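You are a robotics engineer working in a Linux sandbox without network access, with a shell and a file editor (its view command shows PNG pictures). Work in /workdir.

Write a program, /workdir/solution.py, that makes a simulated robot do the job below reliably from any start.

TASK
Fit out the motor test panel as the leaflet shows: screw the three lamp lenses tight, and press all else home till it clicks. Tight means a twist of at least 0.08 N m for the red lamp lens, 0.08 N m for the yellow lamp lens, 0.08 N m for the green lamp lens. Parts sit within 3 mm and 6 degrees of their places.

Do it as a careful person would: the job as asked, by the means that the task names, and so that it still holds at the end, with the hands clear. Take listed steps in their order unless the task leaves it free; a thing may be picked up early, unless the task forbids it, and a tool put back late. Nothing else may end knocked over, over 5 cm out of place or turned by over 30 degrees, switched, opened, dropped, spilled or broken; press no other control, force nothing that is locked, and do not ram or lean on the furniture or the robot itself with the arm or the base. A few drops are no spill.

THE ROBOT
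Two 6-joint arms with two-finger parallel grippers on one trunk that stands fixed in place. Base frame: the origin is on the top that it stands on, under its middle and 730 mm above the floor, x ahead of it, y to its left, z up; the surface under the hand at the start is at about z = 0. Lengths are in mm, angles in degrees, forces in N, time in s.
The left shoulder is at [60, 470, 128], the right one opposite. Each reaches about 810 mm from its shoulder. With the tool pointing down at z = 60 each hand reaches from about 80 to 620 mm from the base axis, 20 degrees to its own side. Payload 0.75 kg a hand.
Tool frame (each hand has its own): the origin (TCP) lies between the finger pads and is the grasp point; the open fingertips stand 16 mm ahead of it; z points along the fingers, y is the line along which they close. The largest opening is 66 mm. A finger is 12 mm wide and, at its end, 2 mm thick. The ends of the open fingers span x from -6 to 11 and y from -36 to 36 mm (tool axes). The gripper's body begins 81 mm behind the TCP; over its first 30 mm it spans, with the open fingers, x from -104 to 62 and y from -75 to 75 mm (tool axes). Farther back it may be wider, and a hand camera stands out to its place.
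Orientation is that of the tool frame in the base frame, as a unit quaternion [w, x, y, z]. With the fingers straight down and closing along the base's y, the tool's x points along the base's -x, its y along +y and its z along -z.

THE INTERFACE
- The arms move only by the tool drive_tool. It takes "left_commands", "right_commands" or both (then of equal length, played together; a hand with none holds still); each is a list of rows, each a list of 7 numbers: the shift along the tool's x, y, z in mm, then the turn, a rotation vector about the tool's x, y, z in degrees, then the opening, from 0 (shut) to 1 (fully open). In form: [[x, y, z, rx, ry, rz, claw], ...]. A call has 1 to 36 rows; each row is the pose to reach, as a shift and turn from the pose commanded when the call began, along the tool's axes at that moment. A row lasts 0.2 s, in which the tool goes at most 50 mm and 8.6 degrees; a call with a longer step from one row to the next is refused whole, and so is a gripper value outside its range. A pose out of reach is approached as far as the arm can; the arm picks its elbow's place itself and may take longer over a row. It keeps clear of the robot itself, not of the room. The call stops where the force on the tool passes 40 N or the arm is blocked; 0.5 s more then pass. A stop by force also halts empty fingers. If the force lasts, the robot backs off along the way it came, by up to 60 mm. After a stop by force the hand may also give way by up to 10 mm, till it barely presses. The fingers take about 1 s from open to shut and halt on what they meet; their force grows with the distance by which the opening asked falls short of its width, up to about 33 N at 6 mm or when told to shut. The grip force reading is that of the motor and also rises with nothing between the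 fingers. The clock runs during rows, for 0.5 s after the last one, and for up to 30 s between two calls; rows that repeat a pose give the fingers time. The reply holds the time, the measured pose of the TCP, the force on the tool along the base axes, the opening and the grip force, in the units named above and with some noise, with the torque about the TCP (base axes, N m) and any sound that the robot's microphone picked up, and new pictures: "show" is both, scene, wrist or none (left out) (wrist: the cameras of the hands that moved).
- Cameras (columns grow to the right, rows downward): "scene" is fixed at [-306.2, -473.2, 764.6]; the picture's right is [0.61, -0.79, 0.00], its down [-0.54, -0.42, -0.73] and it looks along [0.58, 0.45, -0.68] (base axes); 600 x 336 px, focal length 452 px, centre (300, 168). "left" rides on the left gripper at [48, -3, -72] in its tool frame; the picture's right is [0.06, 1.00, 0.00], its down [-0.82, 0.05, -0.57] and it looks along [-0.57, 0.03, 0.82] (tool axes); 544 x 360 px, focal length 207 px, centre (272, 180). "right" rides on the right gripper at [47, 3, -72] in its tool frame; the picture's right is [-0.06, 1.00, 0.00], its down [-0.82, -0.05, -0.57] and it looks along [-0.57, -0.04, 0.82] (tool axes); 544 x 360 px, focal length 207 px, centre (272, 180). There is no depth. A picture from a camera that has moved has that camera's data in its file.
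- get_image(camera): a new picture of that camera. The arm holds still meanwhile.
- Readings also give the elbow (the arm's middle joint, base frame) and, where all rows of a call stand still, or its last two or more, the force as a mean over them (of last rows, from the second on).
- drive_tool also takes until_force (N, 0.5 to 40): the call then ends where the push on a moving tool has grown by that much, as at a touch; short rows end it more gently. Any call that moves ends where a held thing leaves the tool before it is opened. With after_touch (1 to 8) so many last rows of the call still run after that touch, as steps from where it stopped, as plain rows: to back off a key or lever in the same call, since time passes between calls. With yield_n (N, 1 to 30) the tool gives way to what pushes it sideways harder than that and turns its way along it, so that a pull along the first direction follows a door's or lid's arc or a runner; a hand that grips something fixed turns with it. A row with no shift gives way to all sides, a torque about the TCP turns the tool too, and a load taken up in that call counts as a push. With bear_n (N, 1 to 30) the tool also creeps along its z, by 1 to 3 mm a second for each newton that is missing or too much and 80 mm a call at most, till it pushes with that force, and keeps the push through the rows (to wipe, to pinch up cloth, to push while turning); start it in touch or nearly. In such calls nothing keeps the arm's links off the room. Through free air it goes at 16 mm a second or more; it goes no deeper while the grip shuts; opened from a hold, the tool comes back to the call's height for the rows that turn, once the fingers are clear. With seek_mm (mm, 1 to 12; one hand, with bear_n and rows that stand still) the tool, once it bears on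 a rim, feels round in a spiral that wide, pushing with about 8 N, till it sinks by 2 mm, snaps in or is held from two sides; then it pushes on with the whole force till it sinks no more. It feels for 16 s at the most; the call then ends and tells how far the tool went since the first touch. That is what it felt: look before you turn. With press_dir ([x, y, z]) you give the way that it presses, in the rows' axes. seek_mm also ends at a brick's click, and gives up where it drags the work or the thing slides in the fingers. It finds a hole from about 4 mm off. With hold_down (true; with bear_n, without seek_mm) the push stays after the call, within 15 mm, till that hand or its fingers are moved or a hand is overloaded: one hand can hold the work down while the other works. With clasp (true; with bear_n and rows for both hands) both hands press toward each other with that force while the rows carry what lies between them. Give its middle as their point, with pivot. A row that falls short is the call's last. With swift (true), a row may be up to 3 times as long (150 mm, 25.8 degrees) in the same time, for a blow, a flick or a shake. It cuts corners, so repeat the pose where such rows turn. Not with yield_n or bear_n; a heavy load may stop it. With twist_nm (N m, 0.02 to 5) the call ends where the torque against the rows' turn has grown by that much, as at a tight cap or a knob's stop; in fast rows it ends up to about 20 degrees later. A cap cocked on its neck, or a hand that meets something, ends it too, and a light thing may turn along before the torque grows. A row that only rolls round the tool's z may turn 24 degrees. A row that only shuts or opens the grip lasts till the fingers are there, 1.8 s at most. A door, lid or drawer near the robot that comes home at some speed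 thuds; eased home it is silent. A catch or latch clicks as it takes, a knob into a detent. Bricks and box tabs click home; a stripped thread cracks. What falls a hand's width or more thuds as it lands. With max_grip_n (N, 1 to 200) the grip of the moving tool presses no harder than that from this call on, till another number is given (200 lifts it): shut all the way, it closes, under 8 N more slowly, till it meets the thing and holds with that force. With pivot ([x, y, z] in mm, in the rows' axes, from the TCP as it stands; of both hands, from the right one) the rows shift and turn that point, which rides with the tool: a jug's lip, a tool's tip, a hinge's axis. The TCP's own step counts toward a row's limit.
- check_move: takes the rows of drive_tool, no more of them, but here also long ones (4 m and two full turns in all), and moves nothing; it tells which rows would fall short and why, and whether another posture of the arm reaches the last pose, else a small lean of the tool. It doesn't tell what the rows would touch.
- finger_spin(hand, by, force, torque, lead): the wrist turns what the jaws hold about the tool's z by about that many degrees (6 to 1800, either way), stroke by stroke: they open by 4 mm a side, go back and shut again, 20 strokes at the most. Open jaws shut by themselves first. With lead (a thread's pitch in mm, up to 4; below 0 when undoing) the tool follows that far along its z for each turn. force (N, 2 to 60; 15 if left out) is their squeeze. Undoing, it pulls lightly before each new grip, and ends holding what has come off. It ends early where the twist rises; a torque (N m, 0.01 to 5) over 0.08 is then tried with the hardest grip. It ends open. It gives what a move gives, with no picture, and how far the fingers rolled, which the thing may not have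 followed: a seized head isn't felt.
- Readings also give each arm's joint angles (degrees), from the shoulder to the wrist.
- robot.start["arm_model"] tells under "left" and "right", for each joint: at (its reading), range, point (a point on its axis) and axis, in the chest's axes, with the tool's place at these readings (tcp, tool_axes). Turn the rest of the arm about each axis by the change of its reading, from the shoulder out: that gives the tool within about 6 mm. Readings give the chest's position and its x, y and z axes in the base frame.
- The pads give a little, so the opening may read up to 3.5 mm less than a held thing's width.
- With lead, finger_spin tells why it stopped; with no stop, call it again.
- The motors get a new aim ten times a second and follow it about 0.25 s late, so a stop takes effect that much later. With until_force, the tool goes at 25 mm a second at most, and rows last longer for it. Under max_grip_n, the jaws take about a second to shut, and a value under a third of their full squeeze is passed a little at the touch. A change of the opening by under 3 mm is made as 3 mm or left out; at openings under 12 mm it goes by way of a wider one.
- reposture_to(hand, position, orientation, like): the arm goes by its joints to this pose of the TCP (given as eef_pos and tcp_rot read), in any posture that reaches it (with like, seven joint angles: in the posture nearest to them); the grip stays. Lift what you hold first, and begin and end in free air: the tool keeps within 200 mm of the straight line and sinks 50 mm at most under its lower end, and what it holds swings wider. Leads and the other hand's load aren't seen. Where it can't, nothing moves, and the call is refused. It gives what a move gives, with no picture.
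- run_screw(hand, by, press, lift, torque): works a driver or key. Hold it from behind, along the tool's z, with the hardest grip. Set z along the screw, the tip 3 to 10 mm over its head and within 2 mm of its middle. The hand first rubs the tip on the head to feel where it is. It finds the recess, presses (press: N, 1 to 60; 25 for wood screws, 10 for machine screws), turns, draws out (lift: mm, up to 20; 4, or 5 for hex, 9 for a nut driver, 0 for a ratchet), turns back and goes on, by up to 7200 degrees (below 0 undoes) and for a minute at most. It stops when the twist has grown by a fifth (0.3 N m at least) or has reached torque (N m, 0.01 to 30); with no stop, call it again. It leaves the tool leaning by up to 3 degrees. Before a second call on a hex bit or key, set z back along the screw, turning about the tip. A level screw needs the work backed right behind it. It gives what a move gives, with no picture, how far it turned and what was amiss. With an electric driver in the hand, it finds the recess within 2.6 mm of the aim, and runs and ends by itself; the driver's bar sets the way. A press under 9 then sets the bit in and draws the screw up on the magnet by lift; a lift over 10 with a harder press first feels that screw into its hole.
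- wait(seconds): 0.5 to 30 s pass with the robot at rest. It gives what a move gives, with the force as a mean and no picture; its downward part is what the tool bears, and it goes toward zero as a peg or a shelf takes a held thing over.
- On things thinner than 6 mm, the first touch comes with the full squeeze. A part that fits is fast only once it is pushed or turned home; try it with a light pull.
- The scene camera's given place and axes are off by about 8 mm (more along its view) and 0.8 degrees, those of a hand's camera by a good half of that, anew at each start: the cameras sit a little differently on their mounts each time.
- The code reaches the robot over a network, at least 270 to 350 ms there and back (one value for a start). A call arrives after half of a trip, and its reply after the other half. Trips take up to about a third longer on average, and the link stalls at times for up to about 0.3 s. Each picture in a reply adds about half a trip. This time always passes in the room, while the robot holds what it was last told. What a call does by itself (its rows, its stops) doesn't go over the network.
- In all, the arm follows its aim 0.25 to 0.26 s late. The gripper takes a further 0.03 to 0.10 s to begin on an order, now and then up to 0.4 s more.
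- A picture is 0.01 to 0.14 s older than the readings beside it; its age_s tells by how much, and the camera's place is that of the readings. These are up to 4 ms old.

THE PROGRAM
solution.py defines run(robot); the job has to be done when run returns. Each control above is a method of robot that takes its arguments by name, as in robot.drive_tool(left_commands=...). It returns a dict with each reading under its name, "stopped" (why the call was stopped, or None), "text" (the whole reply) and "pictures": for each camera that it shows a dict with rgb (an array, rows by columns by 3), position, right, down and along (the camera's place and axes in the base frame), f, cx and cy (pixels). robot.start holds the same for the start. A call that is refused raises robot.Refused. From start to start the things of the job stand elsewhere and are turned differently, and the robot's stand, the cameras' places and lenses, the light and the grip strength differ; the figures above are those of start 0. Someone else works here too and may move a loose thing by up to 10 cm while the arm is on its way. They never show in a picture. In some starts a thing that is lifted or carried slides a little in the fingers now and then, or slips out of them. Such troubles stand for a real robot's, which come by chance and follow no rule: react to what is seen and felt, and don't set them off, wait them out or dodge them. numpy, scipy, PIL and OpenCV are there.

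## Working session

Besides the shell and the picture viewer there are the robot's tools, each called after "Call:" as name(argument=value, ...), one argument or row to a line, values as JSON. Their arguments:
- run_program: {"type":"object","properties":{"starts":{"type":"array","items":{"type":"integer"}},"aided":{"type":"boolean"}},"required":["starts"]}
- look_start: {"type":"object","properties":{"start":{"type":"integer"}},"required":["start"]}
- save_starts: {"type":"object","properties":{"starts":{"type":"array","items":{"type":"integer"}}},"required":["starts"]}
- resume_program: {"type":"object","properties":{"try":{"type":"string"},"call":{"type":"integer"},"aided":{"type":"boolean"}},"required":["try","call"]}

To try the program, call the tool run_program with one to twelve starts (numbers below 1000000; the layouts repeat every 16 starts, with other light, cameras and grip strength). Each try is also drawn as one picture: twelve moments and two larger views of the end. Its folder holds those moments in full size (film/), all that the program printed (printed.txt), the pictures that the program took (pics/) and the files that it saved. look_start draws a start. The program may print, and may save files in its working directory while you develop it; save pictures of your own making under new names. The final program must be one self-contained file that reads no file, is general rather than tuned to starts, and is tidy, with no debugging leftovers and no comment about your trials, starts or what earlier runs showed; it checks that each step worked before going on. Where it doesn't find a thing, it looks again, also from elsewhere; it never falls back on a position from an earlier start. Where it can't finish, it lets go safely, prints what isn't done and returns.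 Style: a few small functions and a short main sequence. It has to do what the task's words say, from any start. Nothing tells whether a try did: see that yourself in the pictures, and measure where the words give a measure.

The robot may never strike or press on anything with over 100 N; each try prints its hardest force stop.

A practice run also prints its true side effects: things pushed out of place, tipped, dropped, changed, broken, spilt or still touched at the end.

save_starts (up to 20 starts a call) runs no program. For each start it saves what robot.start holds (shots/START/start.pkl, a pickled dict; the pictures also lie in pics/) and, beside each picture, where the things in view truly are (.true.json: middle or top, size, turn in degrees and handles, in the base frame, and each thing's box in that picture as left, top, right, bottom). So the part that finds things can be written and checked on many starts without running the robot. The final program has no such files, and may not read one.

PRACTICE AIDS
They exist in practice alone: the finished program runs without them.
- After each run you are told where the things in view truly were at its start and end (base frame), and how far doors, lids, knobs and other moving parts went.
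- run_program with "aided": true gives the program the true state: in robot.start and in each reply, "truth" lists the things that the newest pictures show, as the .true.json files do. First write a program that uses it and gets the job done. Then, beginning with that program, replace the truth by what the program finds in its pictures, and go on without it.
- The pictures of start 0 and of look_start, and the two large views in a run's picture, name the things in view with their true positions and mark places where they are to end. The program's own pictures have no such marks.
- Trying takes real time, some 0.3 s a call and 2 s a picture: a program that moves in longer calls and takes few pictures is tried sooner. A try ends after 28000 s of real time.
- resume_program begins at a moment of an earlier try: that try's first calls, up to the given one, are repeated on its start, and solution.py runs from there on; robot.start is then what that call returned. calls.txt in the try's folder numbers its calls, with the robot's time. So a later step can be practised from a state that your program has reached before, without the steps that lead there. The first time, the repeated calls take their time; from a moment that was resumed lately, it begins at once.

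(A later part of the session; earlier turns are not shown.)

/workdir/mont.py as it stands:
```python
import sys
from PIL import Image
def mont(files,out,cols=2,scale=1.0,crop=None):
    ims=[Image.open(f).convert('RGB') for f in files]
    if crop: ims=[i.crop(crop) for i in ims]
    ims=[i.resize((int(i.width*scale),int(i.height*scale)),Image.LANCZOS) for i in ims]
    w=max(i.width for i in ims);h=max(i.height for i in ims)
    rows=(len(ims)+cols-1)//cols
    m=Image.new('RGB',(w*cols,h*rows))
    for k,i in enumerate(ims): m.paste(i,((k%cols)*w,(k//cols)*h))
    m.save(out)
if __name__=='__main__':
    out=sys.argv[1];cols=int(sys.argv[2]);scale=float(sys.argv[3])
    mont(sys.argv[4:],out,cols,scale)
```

View /workdir/runs/002_start4/pics/000_left.png

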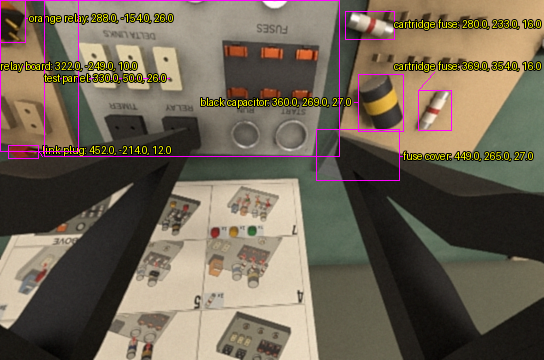

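```bash
cd /workdir; ls -R runs | head -30; python3 -c "
from mont import mont
mont(['shots/%d/pics/000_%s.png'%(i,c) for i in range(1,9) for c in ('right','left')],'v/c.png',4,0.9)
import pickle
for i in range(16):
    s=pickle.load(open('shots/%d/start.pkl'%i,'rb'))
    p=s['pictures']
    print(i,s['left_eef_pos'],s['right_eef_pos'],s['arm_model']['left']['point'][1],s['arm_model']['right']['point'][1],s['chest position'],p['scene']['position'],p['scene']['f'],p['left']['f'],p['right']['f'],p['left']['rgb'].shape,p['scene']['rgb'].shape)
"
```

```text
runs:
002_start4

runs/002_start4:
pics

runs/002_start4/pics:
000_left.json
000_left.png
000_right.json
000_right.png
000_scene.json
000_scene.png
0 [333.0, 121.4, 223.7] [318.3, -156.4, 280.0] [60.0, 470.0, 0.0] [60.0, -470.0, 0.0] [0.1, 0.2, 127.9] [-306.2 -473.2  764.6] 451.5 206.6 206.6 (360, 544, 3) (336, 600, 3)
1 [344.5, 83.4, 223.3] [288.0, -205.5, 314.7] [60.0, 470.0, 0.0] [60.0, -470.0, 0.0] [-0.0, -0.1, 128.0] [-447.   911.4  923.8] 461.6 206.6 206.6 (360, 544, 3) (336, 600, 3)
2 [337.0, 108.6, 224.2] [323.1, -144.6, 224.3] [60.0, 470.0, 0.0] [60.0, -470.0, 0.0] [0.0, -0.1, 128.0] [-553.8 1456.4  700.6] 461.6 206.6 206.6 (360, 544, 3) (336, 600, 3)
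3 [339.9, 101.2, 256.4] [316.4, -159.7, 274.8] [60.0, 470.0, 0.0] [60.0, -470.0, 0.0] [-0.1, 0.0, 127.9] [-402.4 1168.2 1290.9] 461.6 206.6 206.6 (360, 544, 3) (336, 600, 3)
4 [338.5, 104.2, 223.9] [323.9, -144.0, 224.4] [60.0, 470.0, 0.0] [60.0, -470.0, 0.0] [-0.1, 0.0, 127.9] [-724.6  933.7 1240.8] 461.6 206.6 206.6 (360, 544, 3) (336, 600, 3)
5 [353.0, 225.0, 224.5] [279.0, -80.2, 279.2] [60.0, 470.0, 0.0] [60.0, -470.0, 0.0] [-0.1, 0.2, 127.9] [-150.1  945.4 1014.8] 450.2 206.6 206.6 (360, 544, 3) (336, 600, 3)
6 [289.6, 14.6, 222.4] [339.4, -244.4, 265.3] [60.0, 470.0, 0.0] [60.0, -470.0, 0.0] [0.0, -0.1, 128.0] [-298.5  592.1 1238.2] 461.6 206.6 206.6 (360, 544, 3) (336, 600, 3)
7 [347.2, 69.4, 222.9] [377.8, -260.7, 225.6] [60.0, 470.0, 0.0] [60.0, -470.0, 0.0] [-0.0, 0.2, 128.1] [-334.5 1136.  1295.5] 461.6 206.6 206.6 (360, 544, 3) (336, 600, 3)
8 [368.8, 197.7, 224.4] [317.7, -156.3, 224.4] [60.0, 470.0, 0.0] [60.0, -470.0, 0.0] [-0.2, -0.1, 128.1] [-411.5 -820.6  836.2] 461.6 206.6 206.6 (360, 544, 3) (336, 600, 3)
9 [351.8, 42.8, 222.4] [275.5, -223.1, 306.2] [60.0, 470.0, 0.0] [60.0, -470.0, 0.0] [-0.0, 0.2, 128.2] [-440.3  860.2 1454.4] 461.6 206.6 206.6 (360, 544, 3) (336, 600, 3)
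10 [401.4, 299.0, 224.2] [289.4, -25.0, 256.3] [60.0, 470.0, 0.0] [60.0, -470.0, 0.0] [0.0, 0.2, 128.1] [-119.2  710.1  940.1] 351.8 206.6 206.6 (360, 544, 3) (336, 600, 3)
11 [325.9, 139.2, 224.4] [333.6, -118.5, 224.1] [60.0, 470.0, 0.0] [60.0, -470.0, 0.0] [0.1, 0.0, 128.2] [-339.2  829.  1047.6] 461.6 206.6 206.6 (360, 544, 3) (336, 600, 3)
12 [321.3, 150.2, 275.0] [330.3, -127.4, 260.2] [60.0, 470.0, 0.0] [60.0, -470.0, 0.0] [0.2, 0.0, 128.0] [-1.1000e+00 -7.2900e+02  1.2402e+03] 391.6 206.6 206.6 (360, 544, 3) (336, 600, 3)
13 [327.6, 135.7, 257.0] [323.0, -145.6, 274.3] [60.0, 470.0, 0.0] [60.0, -470.0, 0.0] [0.1, 0.1, 128.0] [-489.4 1026.3 1391.1] 461.6 206.6 206.6 (360, 544, 3) (336, 600, 3)
14 [323.3, 145.8, 248.8] [341.3, -93.6, 223.9] [60.0, 470.0, 0.0] [60.0, -470.0, 0.0] [0.0, -0.1, 128.1] [-428.9  906.4 1508.3] 461.6 206.6 206.6 (360, 544, 3) (336, 600, 3)
15 [277.4, 86.5, 279.8] [314.8, -162.9, 224.9] [60.0, 470.0, 0.0] [60.0, -470.0, 0.0] [-0.0, -0.0, 128.0] [-172.5 -930.9 1430.2] 461.6 206.6 206.6 (360, 544, 3) (336, 600, 3)
```

View /workdir/v/c.png

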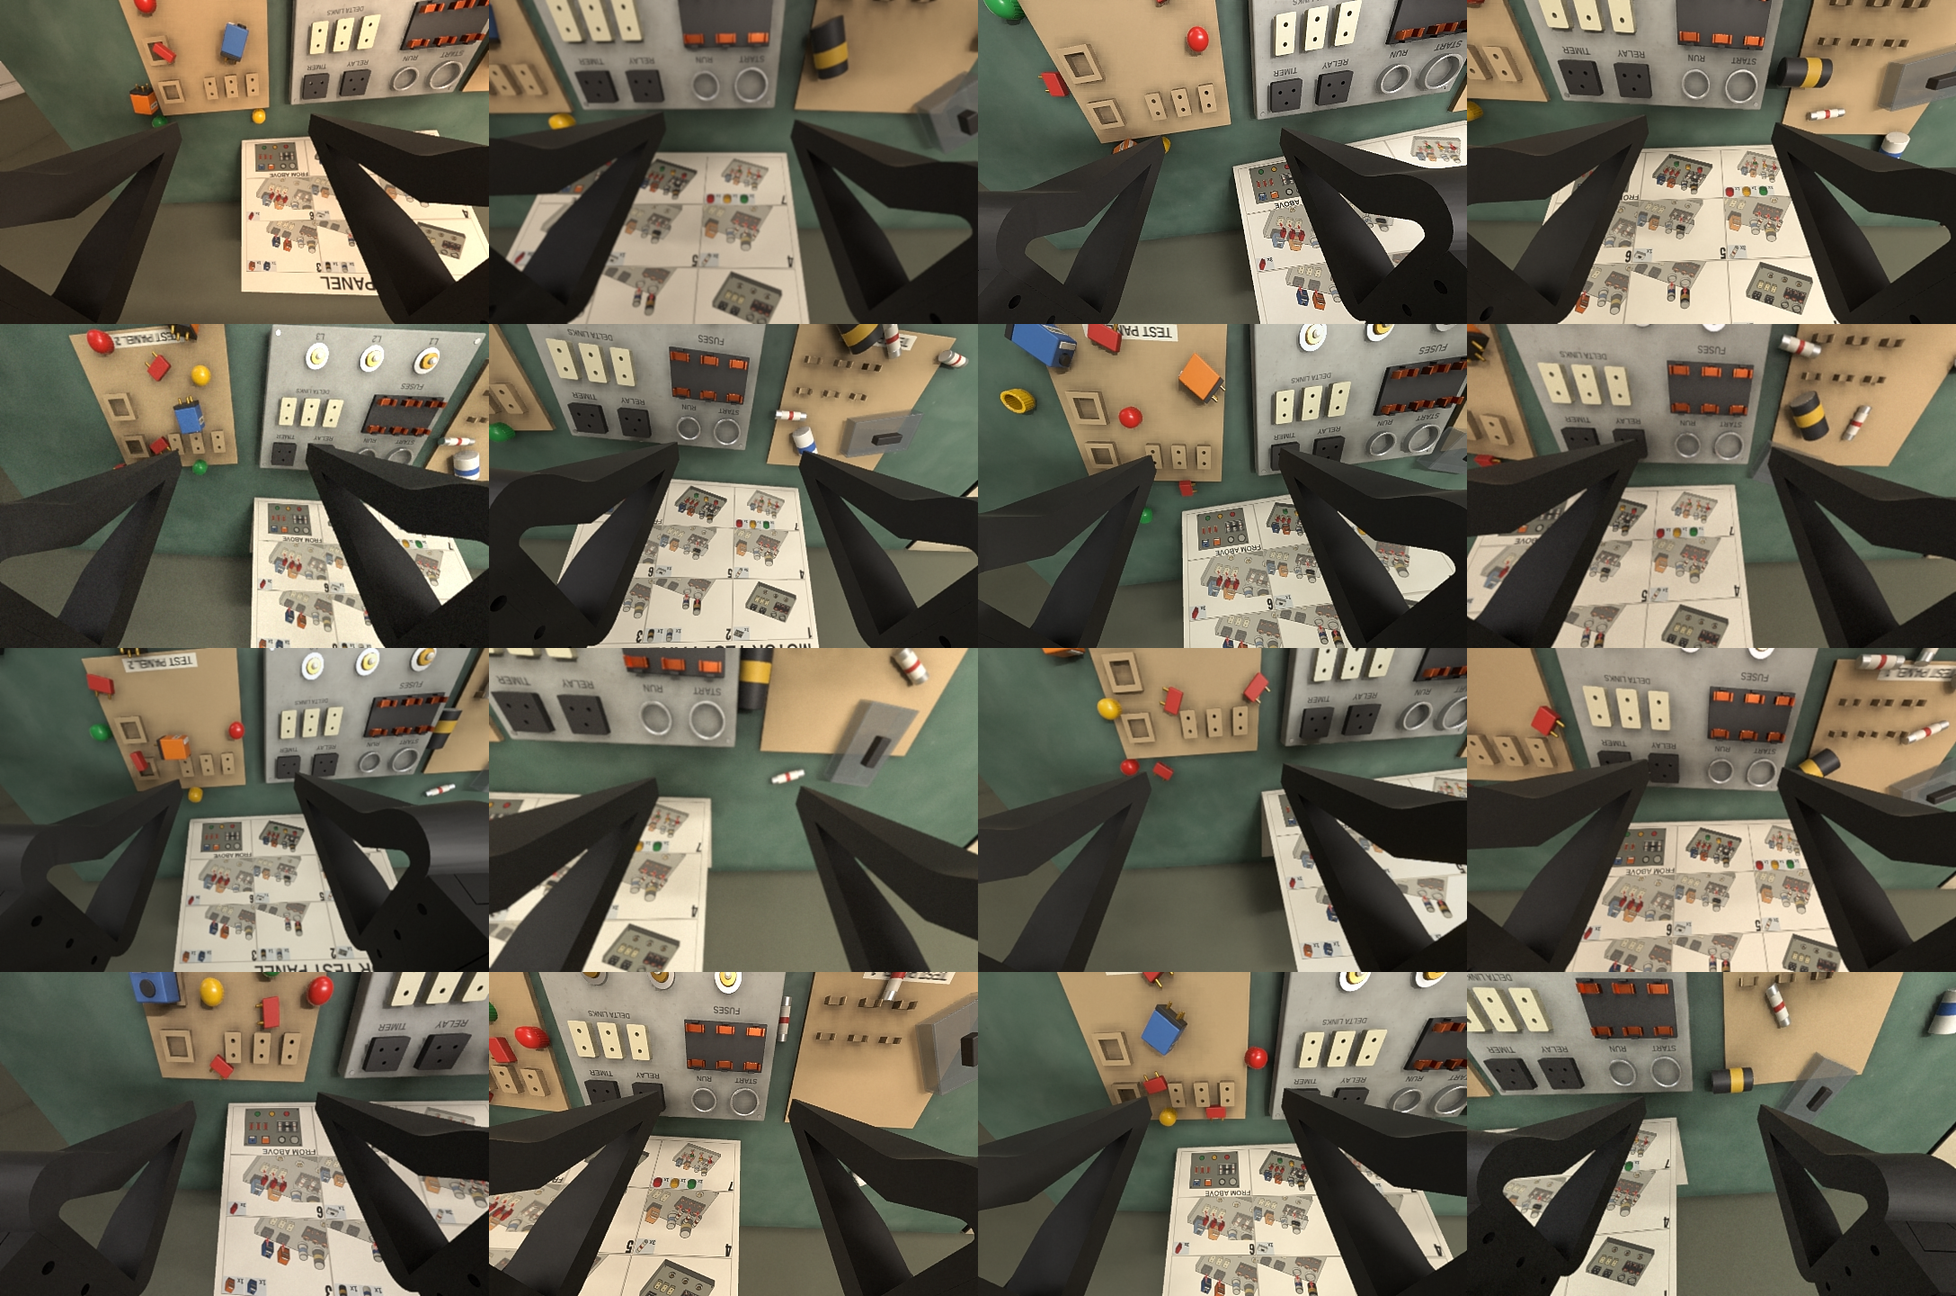

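```bash
cd /workdir; cat > base.py <<'E'
import numpy as np, time, pickle, os
from scipy.spatial.transform import Rotation as Rot
def rot(v): return Rot.from_rotvec(np.radians(v)).as_matrix()
def rv(R): return np.degrees(Rot.from_matrix(R).as_rotvec())
def pose(R=np.eye(3),p=(0,0,0)):
    T=np.eye(4);T[:3,:3]=R;T[:3,3]=p;return T
def inv(T): return pose(T[:3,:3].T,-T[:3,:3].T@T[:3,3])
def qR(q): return Rot.from_quat([q[1],q[2],q[3],q[0]]).as_matrix()
def Rq(R):
    q=Rot.from_matrix(R).as_quat();return [float(q[3]),float(q[0]),float(q[1]),float(q[2])]
DOWN=np.diag([-1.,1,-1])
def down(p,yaw=0,lean=0,side=0): return pose(rot([0,0,yaw])@DOWN@rot([0,lean,0])@rot([side,0,0]),p)
def tcp(r,h): return pose(qR(r[h+'_tcp_rot']),r[h+'_eef_pos'])
def campose(p): return pose(np.array([p['right'],p['down'],p['along']]).T,p['position'])
E
cat base.py > solution.py; cat >> solution.py <<'E'
def run(robot):
    log=[]
    print(os.getcwd(), os.cpu_count())
    def rep(h,T,tag):
        t=time.time()
        try: r=robot.reposture_to(hand=h,position=[float(x) for x in T[:3,3]],orientation=Rq(T[:3,:3]))
        except robot.Refused as e:
            print(tag,'refused',e);return
        t1=time.time()
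        d=inv(T)@tcp(r,h)
        print(tag,r['clock'],r['stopped'],np.round(tcp(r,h)[:3,3]-T[:3,3],1),np.round(rv(d[:3,:3]),1),r[h+'_joint angles'],r[h+'_contact_force'],round(t1-t,2))
        return r
    def pic(c,tag):
        t=time.time()
        r=robot.get_image(camera=c);r['tag']=tag;r['cam']=c;log.append(r);print('  pic',round(time.time()-t,2));return r
    r=rep('right',down([250,-300,250]),'r0');print(r['text'])
    r=pic('right','r0');print(r['text'],r.keys())
    for k,(p,yaw,lean) in enumerate([((300,50,200),0,20),((300,50,200),0,0),((300,80,140),0,10),((330,120,100),0,10),((250,120,100),0,10),((330,0,100),0,10),((250,0,100),0,10),((280,50,160),-60,10),((280,50,160),60,10),((280,50,160),-120,0),((280,50,160),180,0),((280,50,160),120,0),((280,100,160),-90,-20),((280,330,200),0,20),((370,285,110),0,0),((370,285,110),-100,0),((239,378,110),0,0),((239,378,110),100,0),((353,449,110),0,0),((353,449,110),-70,0)]):
        if rep('left',down(p,yaw,lean),'l%d'%k): pic('left','l%d'%k)
    rep('left',down([300,200,250]),'')
    for k,(p,yaw,lean) in enumerate([((300,-50,200),0,20),((280,-250,200),0,20),((389,-355,100),0,0),((389,-355,100),100,0),((389,-355,100),-100,0),((189,-327,100),0,0),((189,-327,100),90,0),((189,-327,100),-90,0),((223,-183,70),0,0),((223,-183,70),100,0),((321,-104,80),0,0)]):
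        if rep('right',down(p,yaw,lean),'r%d'%k): pic('right','r%d'%k)
    pickle.dump(log,open('log.pkl','wb'))
E
```

```text
(no output)
```

Call:
run_program(
  starts=[0],
  aided=true,
)

```text
start 0: the program ran to its end; ended at 80 s after 64 calls; force stops 0; side effects: none; picture: runs/003_start0/film.png
truly, at the start (base frame, mm): cartridge fuse middle [344.0, 235.0, 16.0], turned 83.0 degrees; cartridge fuse middle [148.0, 327.0, 7.0], turned 131.0 degrees; cartridge fuse middle [187.0, 240.0, 16.0], turned -121.0 degrees; fuse cover middle [353.0, 449.0, 31.0], turned -66.0 degrees; black capacitor middle [371.0, 285.0, 27.0], turned 117.0 degrees; white capacitor middle [239.0, 378.0, 24.0], turned -97.0 degrees; link plug middle [282.0, -387.0, 7.0], turned 142.0 degrees; link plug middle [223.0, -183.0, 16.0], turned -107.0 degrees; link plug middle [186.0, -239.0, 16.0], turned 98.0 degrees; orange relay middle [189.0, -327.0, 26.0], turned -92.0 degrees; blue timer middle [389.0, -355.0, 26.0], turned -57.0 degrees; red lamp lens middle [275.0, -183.0, 22.0], turned 15.0 degrees; yellow lamp lens middle [321.0, -104.0, 13.0], turned -2.0 degrees; green lamp lens middle [217.0, -379.0, 13.0], turned 146.0 degrees; test panel middle [280.0, 50.0, 26.0], turned -90.0 degrees; test panel leaflet middle [570.0, 65.0, 133.0], turned -93.0 degrees
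truly, at the end (base frame, mm): cartridge fuse middle [344.0, 235.0, 16.0], turned 83.0 degrees; cartridge fuse middle [148.0, 327.0, 7.0], turned 131.0 degrees; cartridge fuse middle [187.0, 240.0, 16.0], turned -121.0 degrees; fuse cover middle [353.0, 449.0, 31.0], turned -66.0 degrees; black capacitor middle [371.0, 285.0, 27.0], turned 117.0 degrees; white capacitor middle [239.0, 378.0, 24.0], turned -97.0 degrees; link plug middle [223.0, -183.0, 16.0], turned -107.0 degrees; link plug middle [186.0, -239.0, 16.0], turned 98.0 degrees; orange relay middle [189.0, -327.0, 26.0], turned -92.0 degrees; red lamp lens middle [275.0, -183.0, 22.0], turned 15.0 degrees; yellow lamp lens middle [321.0, -104.0, 13.0], turned -2.0 degrees; green lamp lens middle [217.0, -379.0, 13.0], turned 146.0 degrees; relay board middle [285.0, -245.0, 10.0], turned -90.0 degrees; test panel middle [280.0, 50.0, 26.0], turned -90.0 degrees; fuse board middle [285.0, 345.0, 12.0], turned -90.0 degrees; test panel leaflet middle [570.0, 65.0, 133.0], turned -93.0 degrees
2.3
  pic 1.52
l11 refused it found no way there; nothing moved
l12 28.8 None [ -0.8  -0.6 -14.3] [1.1 1.9 0.4] [54.2, 6.4, 0.0, 99.9, 13.0, 60.2, -41.5] [7.4, -10.2, 3.1] 5.28
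  pic 1.87
l13 31.2 None [ 2.8 -2.4 -7.7] [-0.4  1.   0.2] [26.0, -5.1, 0.0, 105.4, 8.8, 98.9, 25.6] [9.0, -5.4, 1.7] 4.86
  pic 1.77
l14 33.3 None [-0.8  0.9  0. ] [-0.2  0.7  0.1] [30.7, 4.7, 0.0, 107.3, 0.2, 68.7, 30.5] [2.4, -0.5, 4.7] 2.78
  pic 1.77
l15 36.0 None [-0.4  0.6 -1.9] [ 0.4  0.3 -0.3] [30.8, 4.8, 0.0, 107.5, -0.1, 68.1, -68.8] [3.0, -2.4, 5.0] 5.07
  pic 2.5
l16 38.7 None [ 0.   0.1 -3.3] [-0.6  1.   0.6] [27.2, -24.4, 0.0, 137.9, 0.0, 67.8, 26.5] [8.2, -4.8, 2.2] 4.75
  pic 1.81
l17 41.4 None [-1.   0.5 -3.5] [-0.9 -0.6  0.3] [27.1, -24.7, 0.0, 138.1, 0.1, 67.7, 126.6] [7.0, -4.0, 2.7] 4.4
  pic 2.69
l18 44.5 None [-4.9 -0.9 -4. ] [-0.2  0.9 -0.2] [4.4, -7.3, 0.0, 122.5, -0.1, 65.9, 4.6] [-9.9, -0.4, -2.8] 5.9
  pic 1.35
l19 46.8 None [-3.7  0.4 -3.4] [ 0.6  0.5 -0.4] [4.2, -7.2, 0.0, 122.3, -0.2, 65.9, -65.5] [-8.8, 2.2, -2.6] 4.49
  pic 2.18
 49.7 None [ 0.6  2.4 -5.6] [-0.6  0.7  0.1] [48.0, 0.8, 0.0, 86.0, 0.1, 94.2, 47.8] [-6.9, 9.3, -8.3] 6.54
r0 52.0 None [ 1.8 -2.1 -6.3] [0.7 0.1 0.2] [53.5, 36.4, 0.0, 44.4, 16.8, 111.1, 58.1] [-11.2, -14.9, -6.9] 5.27
  pic 1.85
r1 54.4 None [ 0.7  2.4 -9. ] [1.2 1.4 0.4] [37.6, 3.0, 0.0, 96.2, 12.0, 98.7, 37.8] [8.9, 8.3, 3.2] 5.28
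  pic 1.52
r2 56.6 None [-1.7  1.8 -0.4] [-0.2  0.5  0.2] [19.4, 3.2, 0.0, 111.4, 0.4, 65.9, 19.3] [0.9, 1.4, 4.9] 3.65
  pic 1.36
r3 59.3 None [-1.2  0.2 -2. ] [-0.4  0.  -0.1] [19.3, 3.3, 0.0, 111.6, 0.1, 65.5, -80.9] [-0.8, 0.0, 2.9] 6.64
  pic 2.03
r4 63.3 None [-1.5 -0.3 -2.6] [ 0.5 -0.2 -0.6] [19.3, 3.3, 0.0, 111.7, 0.1, 65.4, 118.6] [-4.2, -0.1, -0.1] 6.65
  pic 1.3
r5 65.6 None [ 0.7  0.  -3.2] [0.6 0.5 0.6] [47.8, -25.6, 0.0, 140.8, 0.0, 65.5, 48.4] [5.6, 5.9, -0.2] 4.83
  pic 1.77
r6 68.2 None [-0.1 -0.7 -3.4] [-0.5  0.5  0.2] [47.9, -25.7, 0.0, 140.9, 0.0, 65.6, -42.0] [3.8, 5.1, -1.4] 5.61
  pic 1.36
r7 72.0 None [-0.4 -1.2 -3.5] [ 0.5 -0.6 -0.4] [48.0, -25.8, 0.0, 141.0, -0.1, 65.6, 137.6] [5.7, 4.8, 1.2] 5.58
  pic 1.47
r8 74.5 None [-2.  -5.3 -3.5] [0.7 0.5 0.6] [60.2, 2.5, 0.0, 119.5, 0.1, 58.8, 60.8] [-3.3, -8.4, -0.1] 2.85
  pic 1.09
r9 77.2 None [-1.4 -2.5 -3.4] [-0.4  0.4  0. ] [60.3, 2.9, 0.0, 119.0, 0.1, 58.7, -39.7] [-2.7, -4.5, 2.3] 2.7
  pic 1.47
r10 79.9 None [-2.7 -2.2 -5.2] [ 0.5  0.3 -0.6] [54.6, 22.3, 0.0, 88.9, 0.1, 69.5, 53.9] [-7.9, -9.2, -2.0] 2.33
  pic 0.92
```

```bash
cd /workdir; ls runs/003_start0 runs/003_start0/film; ls runs/003_start0/pics | head -8; head -c 5000 runs/003_start0/printed.txt; head -5 runs/003_start0/calls.txt
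```

```text
runs/003_start0:
calls.txt
film
film.png
log.pkl
pics
printed.txt
solution.py

runs/003_start0/film:
00_0s.png
01_5s.png
02_17s.png
03_24s.png
04_29s.png
05_36s.png
06_47s.png
07_52s.png
08_59s.png
09_66s.png
10_77s.png
11_80s.png
000_left.json
000_left.png
000_right.json
000_right.png
000_scene.json
000_scene.png
002_right.json
002_right.png
/workdir/runs/003_start0 2
r0 1.7 None [ 1.3  1.6 -5. ] [ 0.8  0.8 -0.1] [41.9, -18.5, 0.0, 105.9, 0.0, 93.7, 41.8] [5.2, 6.4, 5.5] 2.55
clock: 1.7
left_eef_pos: [333.0, 121.3, 223.6]
left_tcp_rot: [-0.004, 0.0, 1.0, 0.005]
left_contact_force: [2.1, -2.2, 3.2]
left_torque: [0.27, 0.21, 0.02]
left_finger_gap: 66.0
left_finger_force: 0.2
left_joint angles: [51.9, 17.4, 0.0, 67.4, 0.0, 95.8, 51.9]
left_elbow: [150.2, 355.1, 396.1]
right_eef_pos: [251.3, -298.4, 245.0]
right_tcp_rot: [-0.007, -0.001, 1.0, -0.007]
right_contact_force: [5.2, 6.4, 5.5]
right_torque: [-0.28, 0.2, -0.01]
right_finger_gap: 66.0
right_finger_force: 0.1
right_joint angles: [41.9, -18.5, 0.0, 105.9, 0.0, 93.7, 41.8]
right_elbow: [31.1, -496.0, 431.0]
chest position: [0.1, 0.2, 127.9]
chest axes: [[1.0, 0.0, 0.0], [0.0, 1.0, 0.0], [0.0, 0.0, 1.0]]
  pic 1.53
taken dict_keys(['stopped', 'text', 'taken', 'truth', 'pictures', 'tag', 'cam'])
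l0 3.6 None [ 1.5  1.6 -7.4] [-0.8  0.1 -0.5] [53.6, 36.7, 0.0, 44.3, 16.8, 111.1, 58.4] [-12.9, 18.5, -8.2] 2.96
  pic 1.14
l1 5.4 None [  1.8  -1.4 -20.6] [-2.1  1.6  0. ] [60.0, 28.5, 0.0, 58.6, 0.3, 95.6, 59.9] [10.0, -18.0, 5.5] 2.22
  pic 1.47
l2 7.2 None [ -0.5  -0.5 -19. ] [-2.5  1.2 -0.2] [55.1, 27.4, 0.0, 72.3, 7.7, 88.8, 54.3] [10.4, -15.3, 1.7] 2.22
  pic 1.06
l3 8.8 None [ -1.7  -0.1 -17.8] [-2.1  1.6 -0.2] [49.2, 26.4, 0.0, 81.6, 7.6, 81.3, 47.4] [11.4, -13.3, -0.6] 1.82
  pic 1.26
l4 10.5 None [  1.1   1.8 -14.6] [-2.   1.1 -0.1] [57.1, 17.3, 0.0, 95.3, 8.5, 75.4, 54.3] [8.1, -11.3, -0.7] 1.64
  pic 1.41
l5 13.0 None [-2.9  1.3 -8. ] [-0.9  0.6  0.3] [57.2, 47.4, 0.0, 42.3, 8.4, 96.8, 57.4] [-14.6, 20.4, -4.9] 1.83
  pic 0.95
l6 14.9 None [  1.5   2.5 -22.8] [-2.6  1.  -0.3] [64.2, 38.6, 0.0, 61.5, 8.8, 87.2, 63.2] [10.0, -19.2, 0.3] 1.08
  pic 0.78
l7 17.1 None [ -1.7  -0.3 -25.3] [ 0.1  2.8 -0.3] [62.3, 34.3, 0.0, 58.1, 0.7, 100.4, 2.6] [-0.1, -2.3, -5.2] 1.17
  pic 1.05
l8 20.1 None [  0.   -0.4 -18.9] [-2.3 -1.4  0.2] [58.7, 22.4, 0.0, 76.0, 8.9, 79.5, 116.8] [8.6, -15.4, 2.8] 1.56
  pic 0.97
l9 23.8 None [-0.3  2.5 -6.4] [ 0.9  0.5 -0.4] [62.2, 24.0, 0.0, 70.7, 0.0, 86.4, -57.5] [-6.7, 15.2, -4.8] 2.05
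  pic 1.28
l10 26.1 None [-0.4  2.2 -6.3] [ 0.9 -0.5 -0.5] [62.3, 24.0, 0.0, 70.7, 0.0, 86.4, -117.3] [-2.3, 3.5, 0.6] 2.3
  pic 1.52
l11 refused it found no way there; nothing moved
l12 28.8 None [ -0.8  -0.6 -14.3] [1.1 1.9 0.4] [54.2, 6.4, 0.0, 99.9, 13.0, 60.2, -41.5] [7.4, -10.2, 3.1] 5.28
  pic 1.87
l13 31.2 None [ 2.8 -2.4 -7.7] [-0.4  1.   0.2] [26.0, -5.1, 0.0, 105.4, 8.8, 98.9, 25.6] [9.0, -5.4, 1.7] 4.86
  pic 1.77
l14 33.3 None [-0.8  0.9  0. ] [-0.2  0.7  0.1] [30.7, 4.7, 0.0, 107.3, 0.2, 68.7, 30.5] [2.4, -0.5, 4.7] 2.78
  pic 1.77
l15 36.0 None [-0.4  0.6 -1.9] [ 0.4  0.3 -0.3] [30.8, 4.8, 0.0, 107.5, -0.1, 68.1, -68.8] [3.0, -2.4, 5.0] 5.07
  pic 2.5
l16 38.7 None [ 0.   0.1 -3.3] [-0.6  1.   0.6] [27.2, -24.4, 0.0, 137.9, 0.0, 67.8, 26.5] [8.2, -4.8, 2.2] 4.75
  pic 1.81
l17 41.4 None [-1.   0.5 -3.5] [-0.9 -0.6  0.3] [27.1, -24.7, 0.0, 138.1, 0.1, 67.7, 126.6] [7.0, -4.0, 2.7] 4.4
  pic 2.69
l18 44.5 None [-4.9 -0.9 -4. ] [-0.2  0.9 -0.2] [4.4, -7.3, 0.0, 122.5, -0.1, 65.9, 4.6] [-9.9, -0.4, -2.8] 5.9
  pic 1.35
l19 46.8 None [-3.7  0.4 -3.4] [ 0.6  0.5 -0.4] [4.2, -7.2, 0.0, 122.3, -0.2, 65.9, -65.5] [-8.8, 2.2, -2.6] 4.49
  pic 2.18
 49.7 None [ 0.6  2.4 -5.6] [-0.6  0.7  0.1] [48.0, 0.8, 0.0, 86.0, 0.1, 94.2, 47.8] [-6.9, 9.3, -8.3] 6.54
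r0 52.0 None [ 1.8 -2.1 -6.3] [0.7 0.1 0.2] [53.5, 36.4, 0.0, 44.4, 16.8, 111.1, 58.1] [-11.2, -14.9, -6.9] 5.27
  pic 1.85
r1 54.4 None [ 0.7  2.4 -9. ] [1.2 1.4 0.4] [37.6, 3.0, 0.0, 96.2, 12.0, 98.7, 37.8] [8.9, 8.3, 3.2] 5.28
  pic 1.52
r2 56.6 None [-1.7  1.8 -0.4] [-0.2  0.5  0.2] [19.4, 3.2, 0.0, 111.4, 0.4, 65.9, 19.3] [0.9, 1.4, 4.9] 3.65
  pic 1.36
r3 59.3 None [-1.2  0.2 -2. ] [-0.4  0.  -0.1] [19.3, 3.3, 0.0, 111.6, 0.1, 65.5, -80.9] [-0.8, 0.0, 2.9] 6.64
  pic 2.03
r4 63.3 None [-1.5 -0.3 -2.6] [ 0.5 -0.2 -0.6] [19.3, 3.3, 0.0, 111.7, 0.1, 65.4, 118.6] [-4.2, -0.1, -0.1] 6.65
  pic 1.3
r5 65.6 None [ 0.7  0.  -3.2] [0.6 0.5 0.6] [47.8, -25.6, 0.0, 140.8, 0.0, 65.5, 48.4] [5.6, 5.9, -0.2] 4.83
  pic 1.77
r6 68.2 None [-0.1 -0.7 -3.4] [-0.5  0.5  0.2] [47.9, -25.7, 0.0, 140.9, 0.0, 65.6, -42.0] [3.8, 5.1, -1.4] 5.61
  pic 1.36
r7 72.0 None [-0.4 -1.2 -3.5] [ 0.5 -0.6 -0.4] [48.0, -25.8, 0.0, 141.0, -0.1, 65.6, 137.6] [5.7, 4.8, 1.2] 5.58
  pic 1.47
r8 74.5 None [-2.  -5.3 -3.5] [0.7 0.5 0.6] [60.2, 2.5, 0.0, 119.5, 0.1, 58.8, 60.8] [-3.3, -8.4, -0.1] 2.85
  pic 1.09
r9 77.2 None [-1.4 -2.5 -3.4] [-0.4  0.4  0. ] [60.3, 2.9, 0.0, 119.0, 0.1, 58.7, -39.7] [-2.7, -4.5, 2.3] 2.7
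  pic 1.47
r10 79.9 None [-2.7 -2.2 -5.2] [ 0.5  0.3 -0.6] [54.6, 22.3, 0.0, 88.9, 0.1, 69.5, 53.9] [-7.9, -9.2, -2.0] 2.33
  pic 0.92
1 1.7 s reposture_to
2 2.0 s get_image
3 3.6 s reposture_to
4 4.0 s get_image
5 5.4 s reposture_to
```

View /workdir/runs/003_start0/film.png

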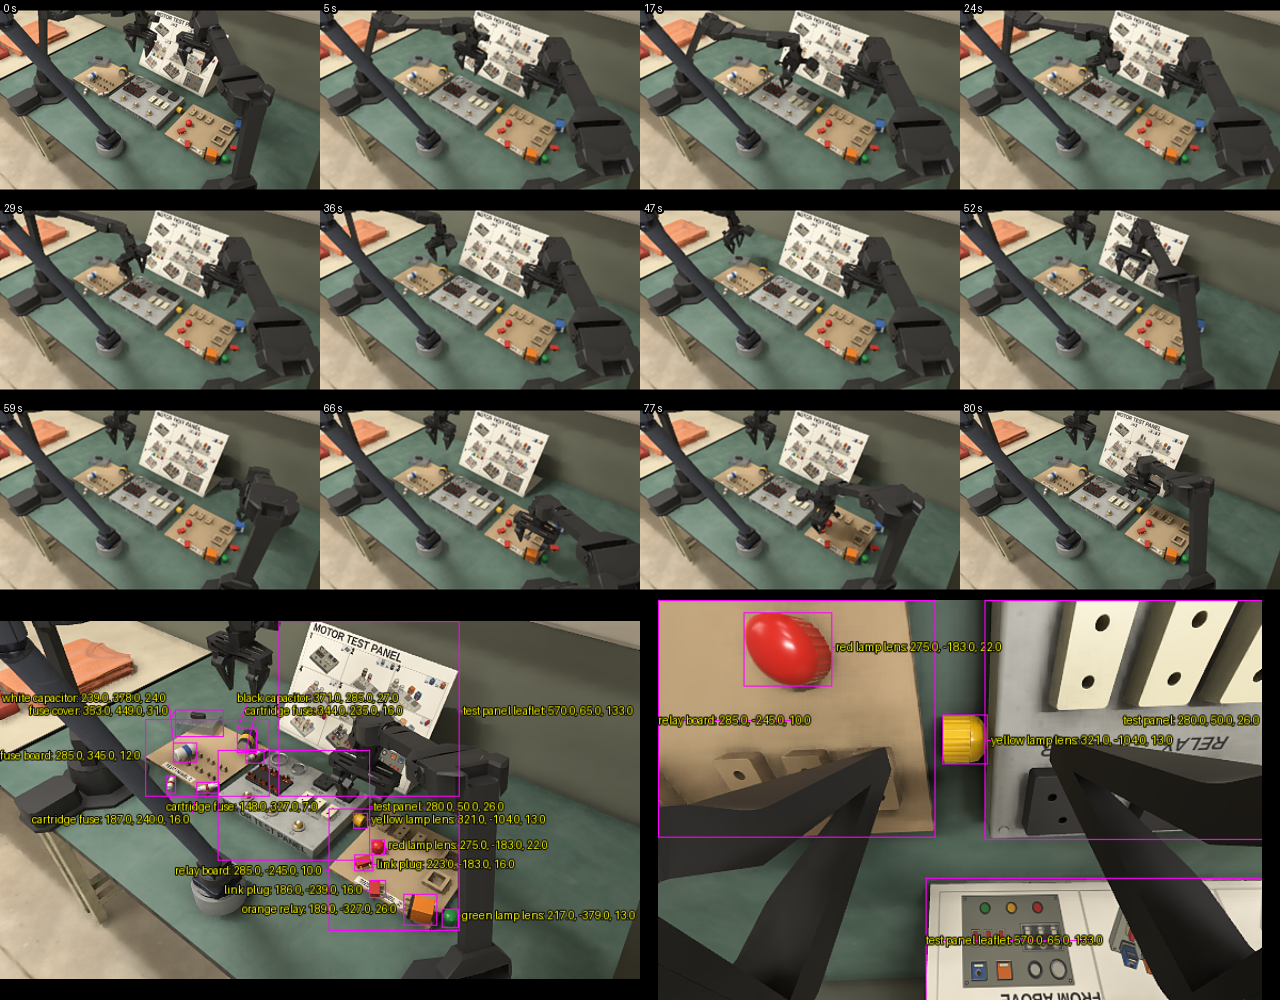

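```bash
cd /workdir; cat > ld.py <<'E'
import pickle,numpy as np,cv2
from base import *
def load(run):
    log=pickle.load(open(f'runs/{run}/log.pkl','rb'))
    return log
def grid(ims,cols,out,scale=1):
    ims=[cv2.resize(i,None,fx=scale,fy=scale,interpolation=cv2.INTER_CUBIC) if scale!=1 else i for i in ims]
    h=max(i.shape[0] for i in ims);w=max(i.shape[1] for i in ims)
    rows=(len(ims)+cols-1)//cols
    m=np.zeros((rows*h,cols*w,3),np.uint8)
    for k,i in enumerate(ims): m[(k//cols)*h:(k//cols)*h+i.shape[0],(k%cols)*w:(k%cols)*w+i.shape[1]]=i
    cv2.imwrite(out,m[...,::-1])
E
python3 -c "
from ld import *
L=load('003_start0')
print(L[1]['truth'][:2], L[1]['taken'])
D={(r['cam'][0],r['tag']):r['pictures'][r['cam']]['rgb'] for r in L}
grid([D['l','l%d'%k] for k in (2,4,5,8,10,12)],2,'v/a.png',1.7)
"
```

```text
[{'name': 'cartridge fuse', 'centre': [344.0, 235.0, 16.0], 'size': [14.0, 51.0, 14.0], 'yaw': 83.0, 'tilt': 0, 'foot_top_z': [9.0, 23.0]}, {'name': 'cartridge fuse', 'centre': [148.0, 327.0, 7.0], 'size': [14.0, 51.0, 14.0], 'yaw': 131.0, 'tilt': 180, 'foot_top_z': [0.0, 14.0]}] 
```

View /workdir/v/a.png

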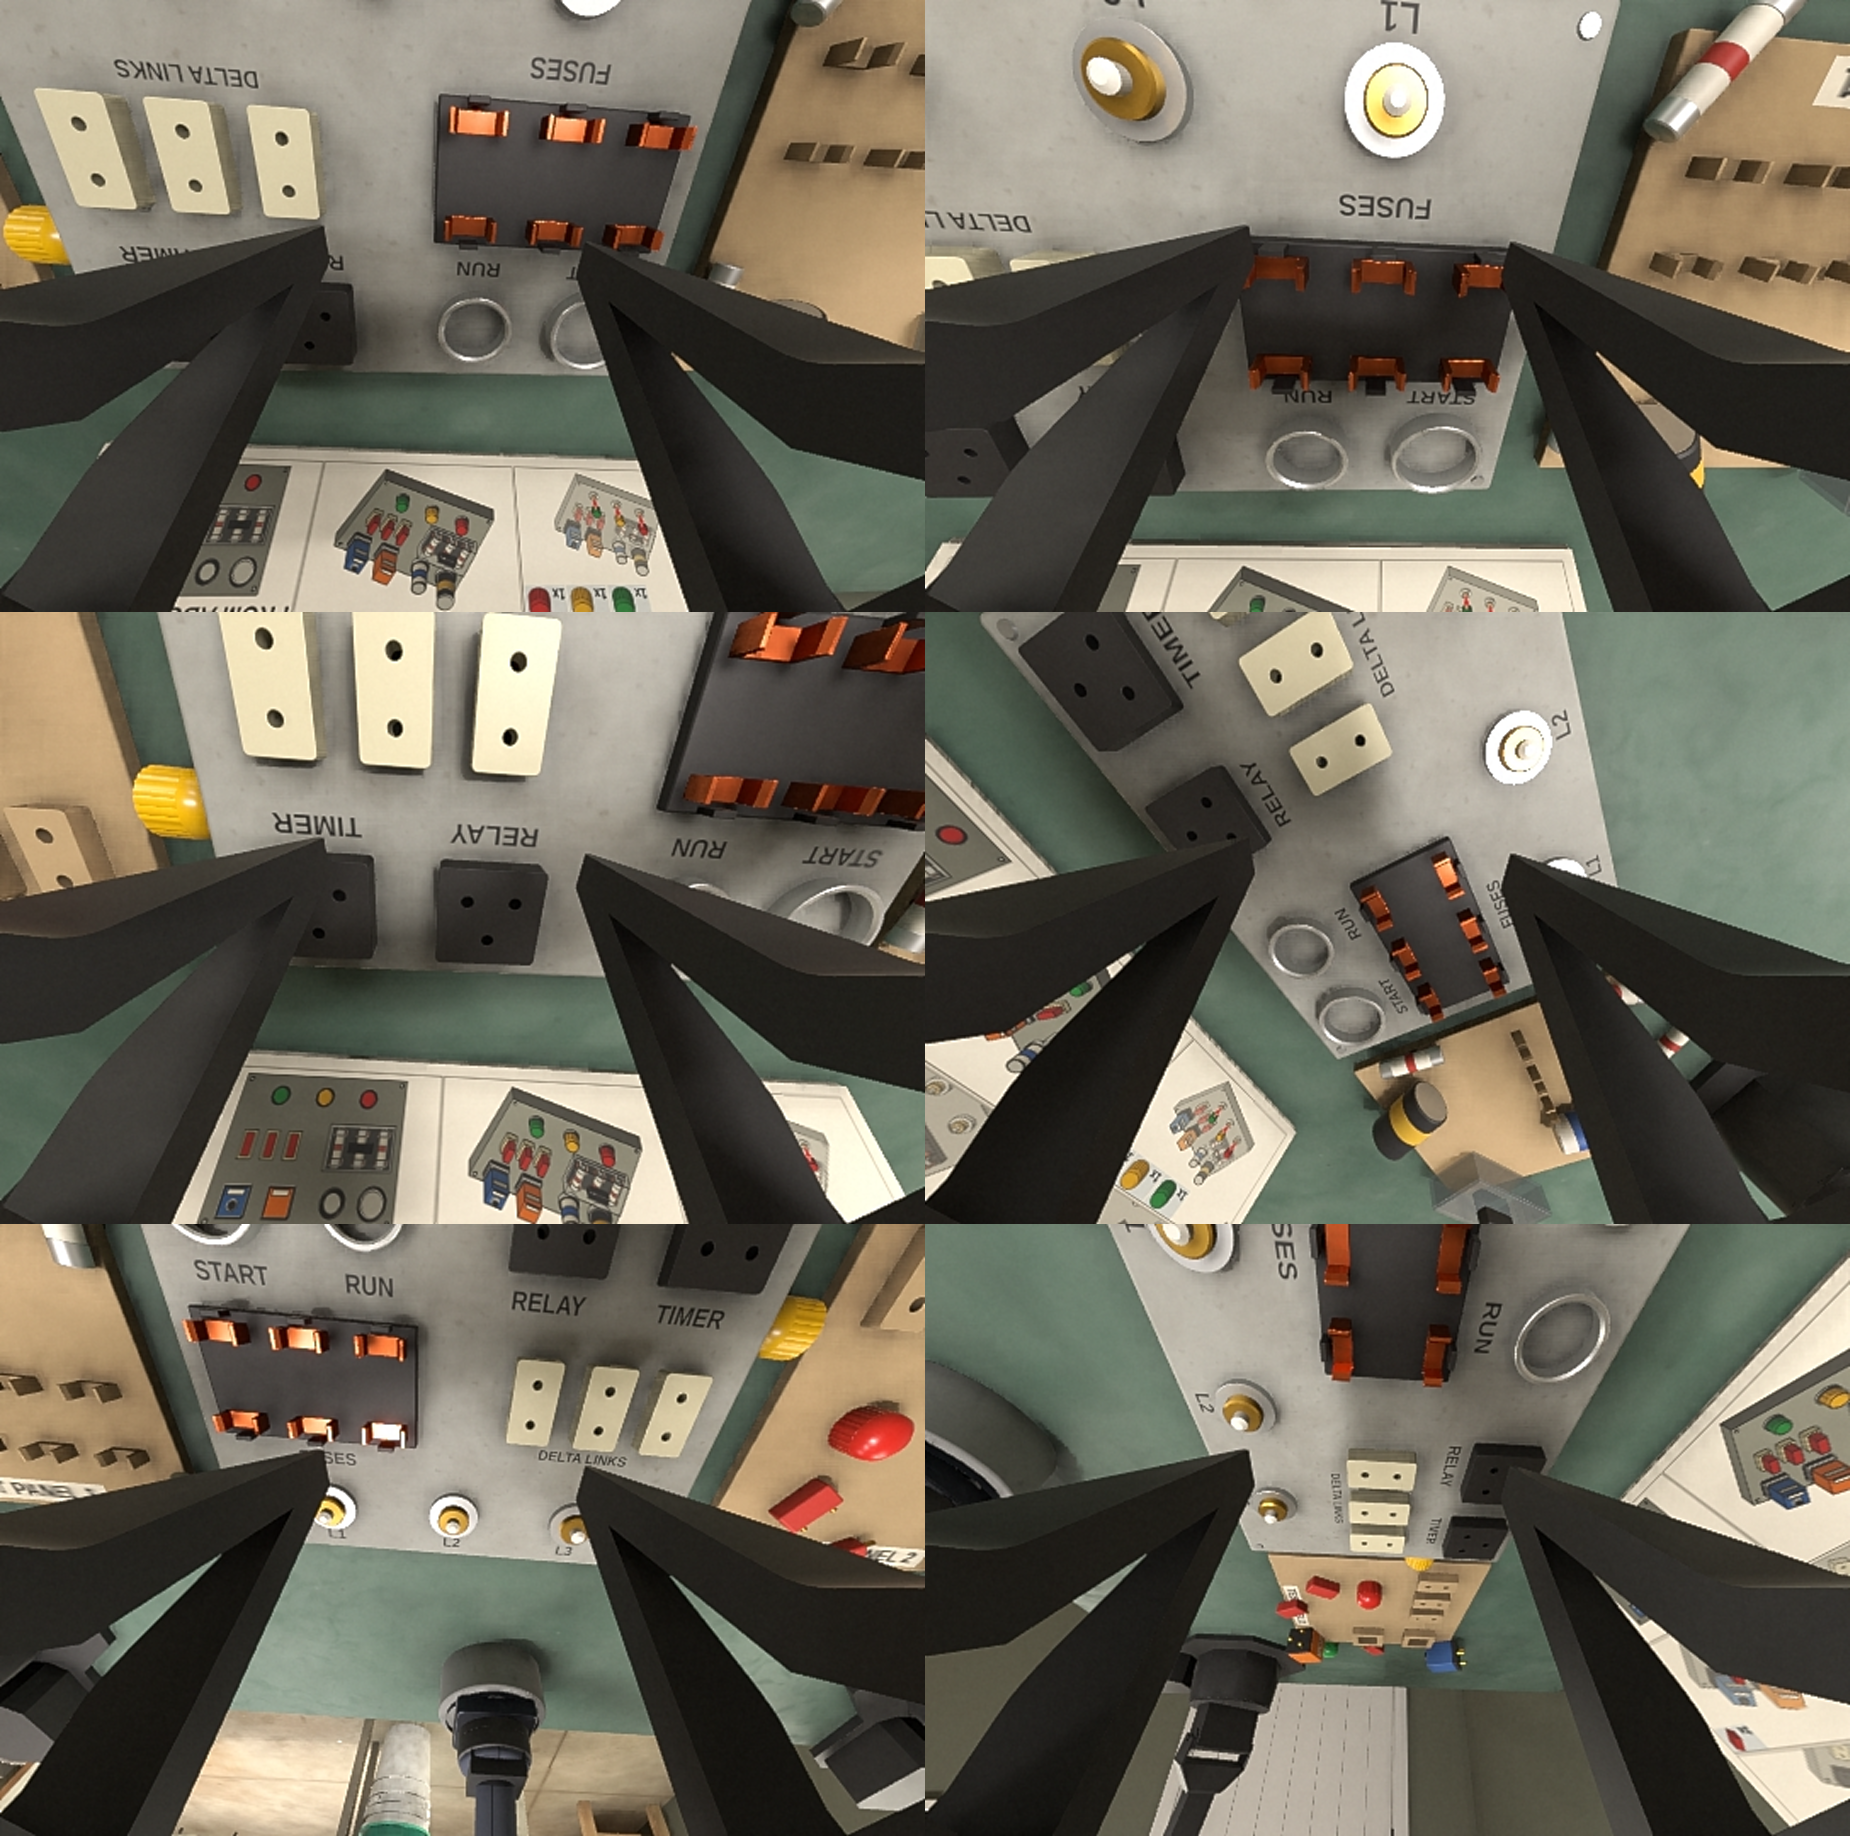

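```bash
cd /workdir; python3 -c "
from ld import *
L=load('003_start0')
D={(r['cam'][0],r['tag']):r['pictures'][r['cam']]['rgb'] for r in L}
c=lambda i:i[0:230,110:430]
grid([c(D['l','l%d'%k]) for k in (14,15,16,17,18,19)]+[c(D['r','r%d'%k]) for k in (2,3,4,5,6,7,8,9,10)],3,'v/a.png',1.8)
"
```

```text
(no output)
```

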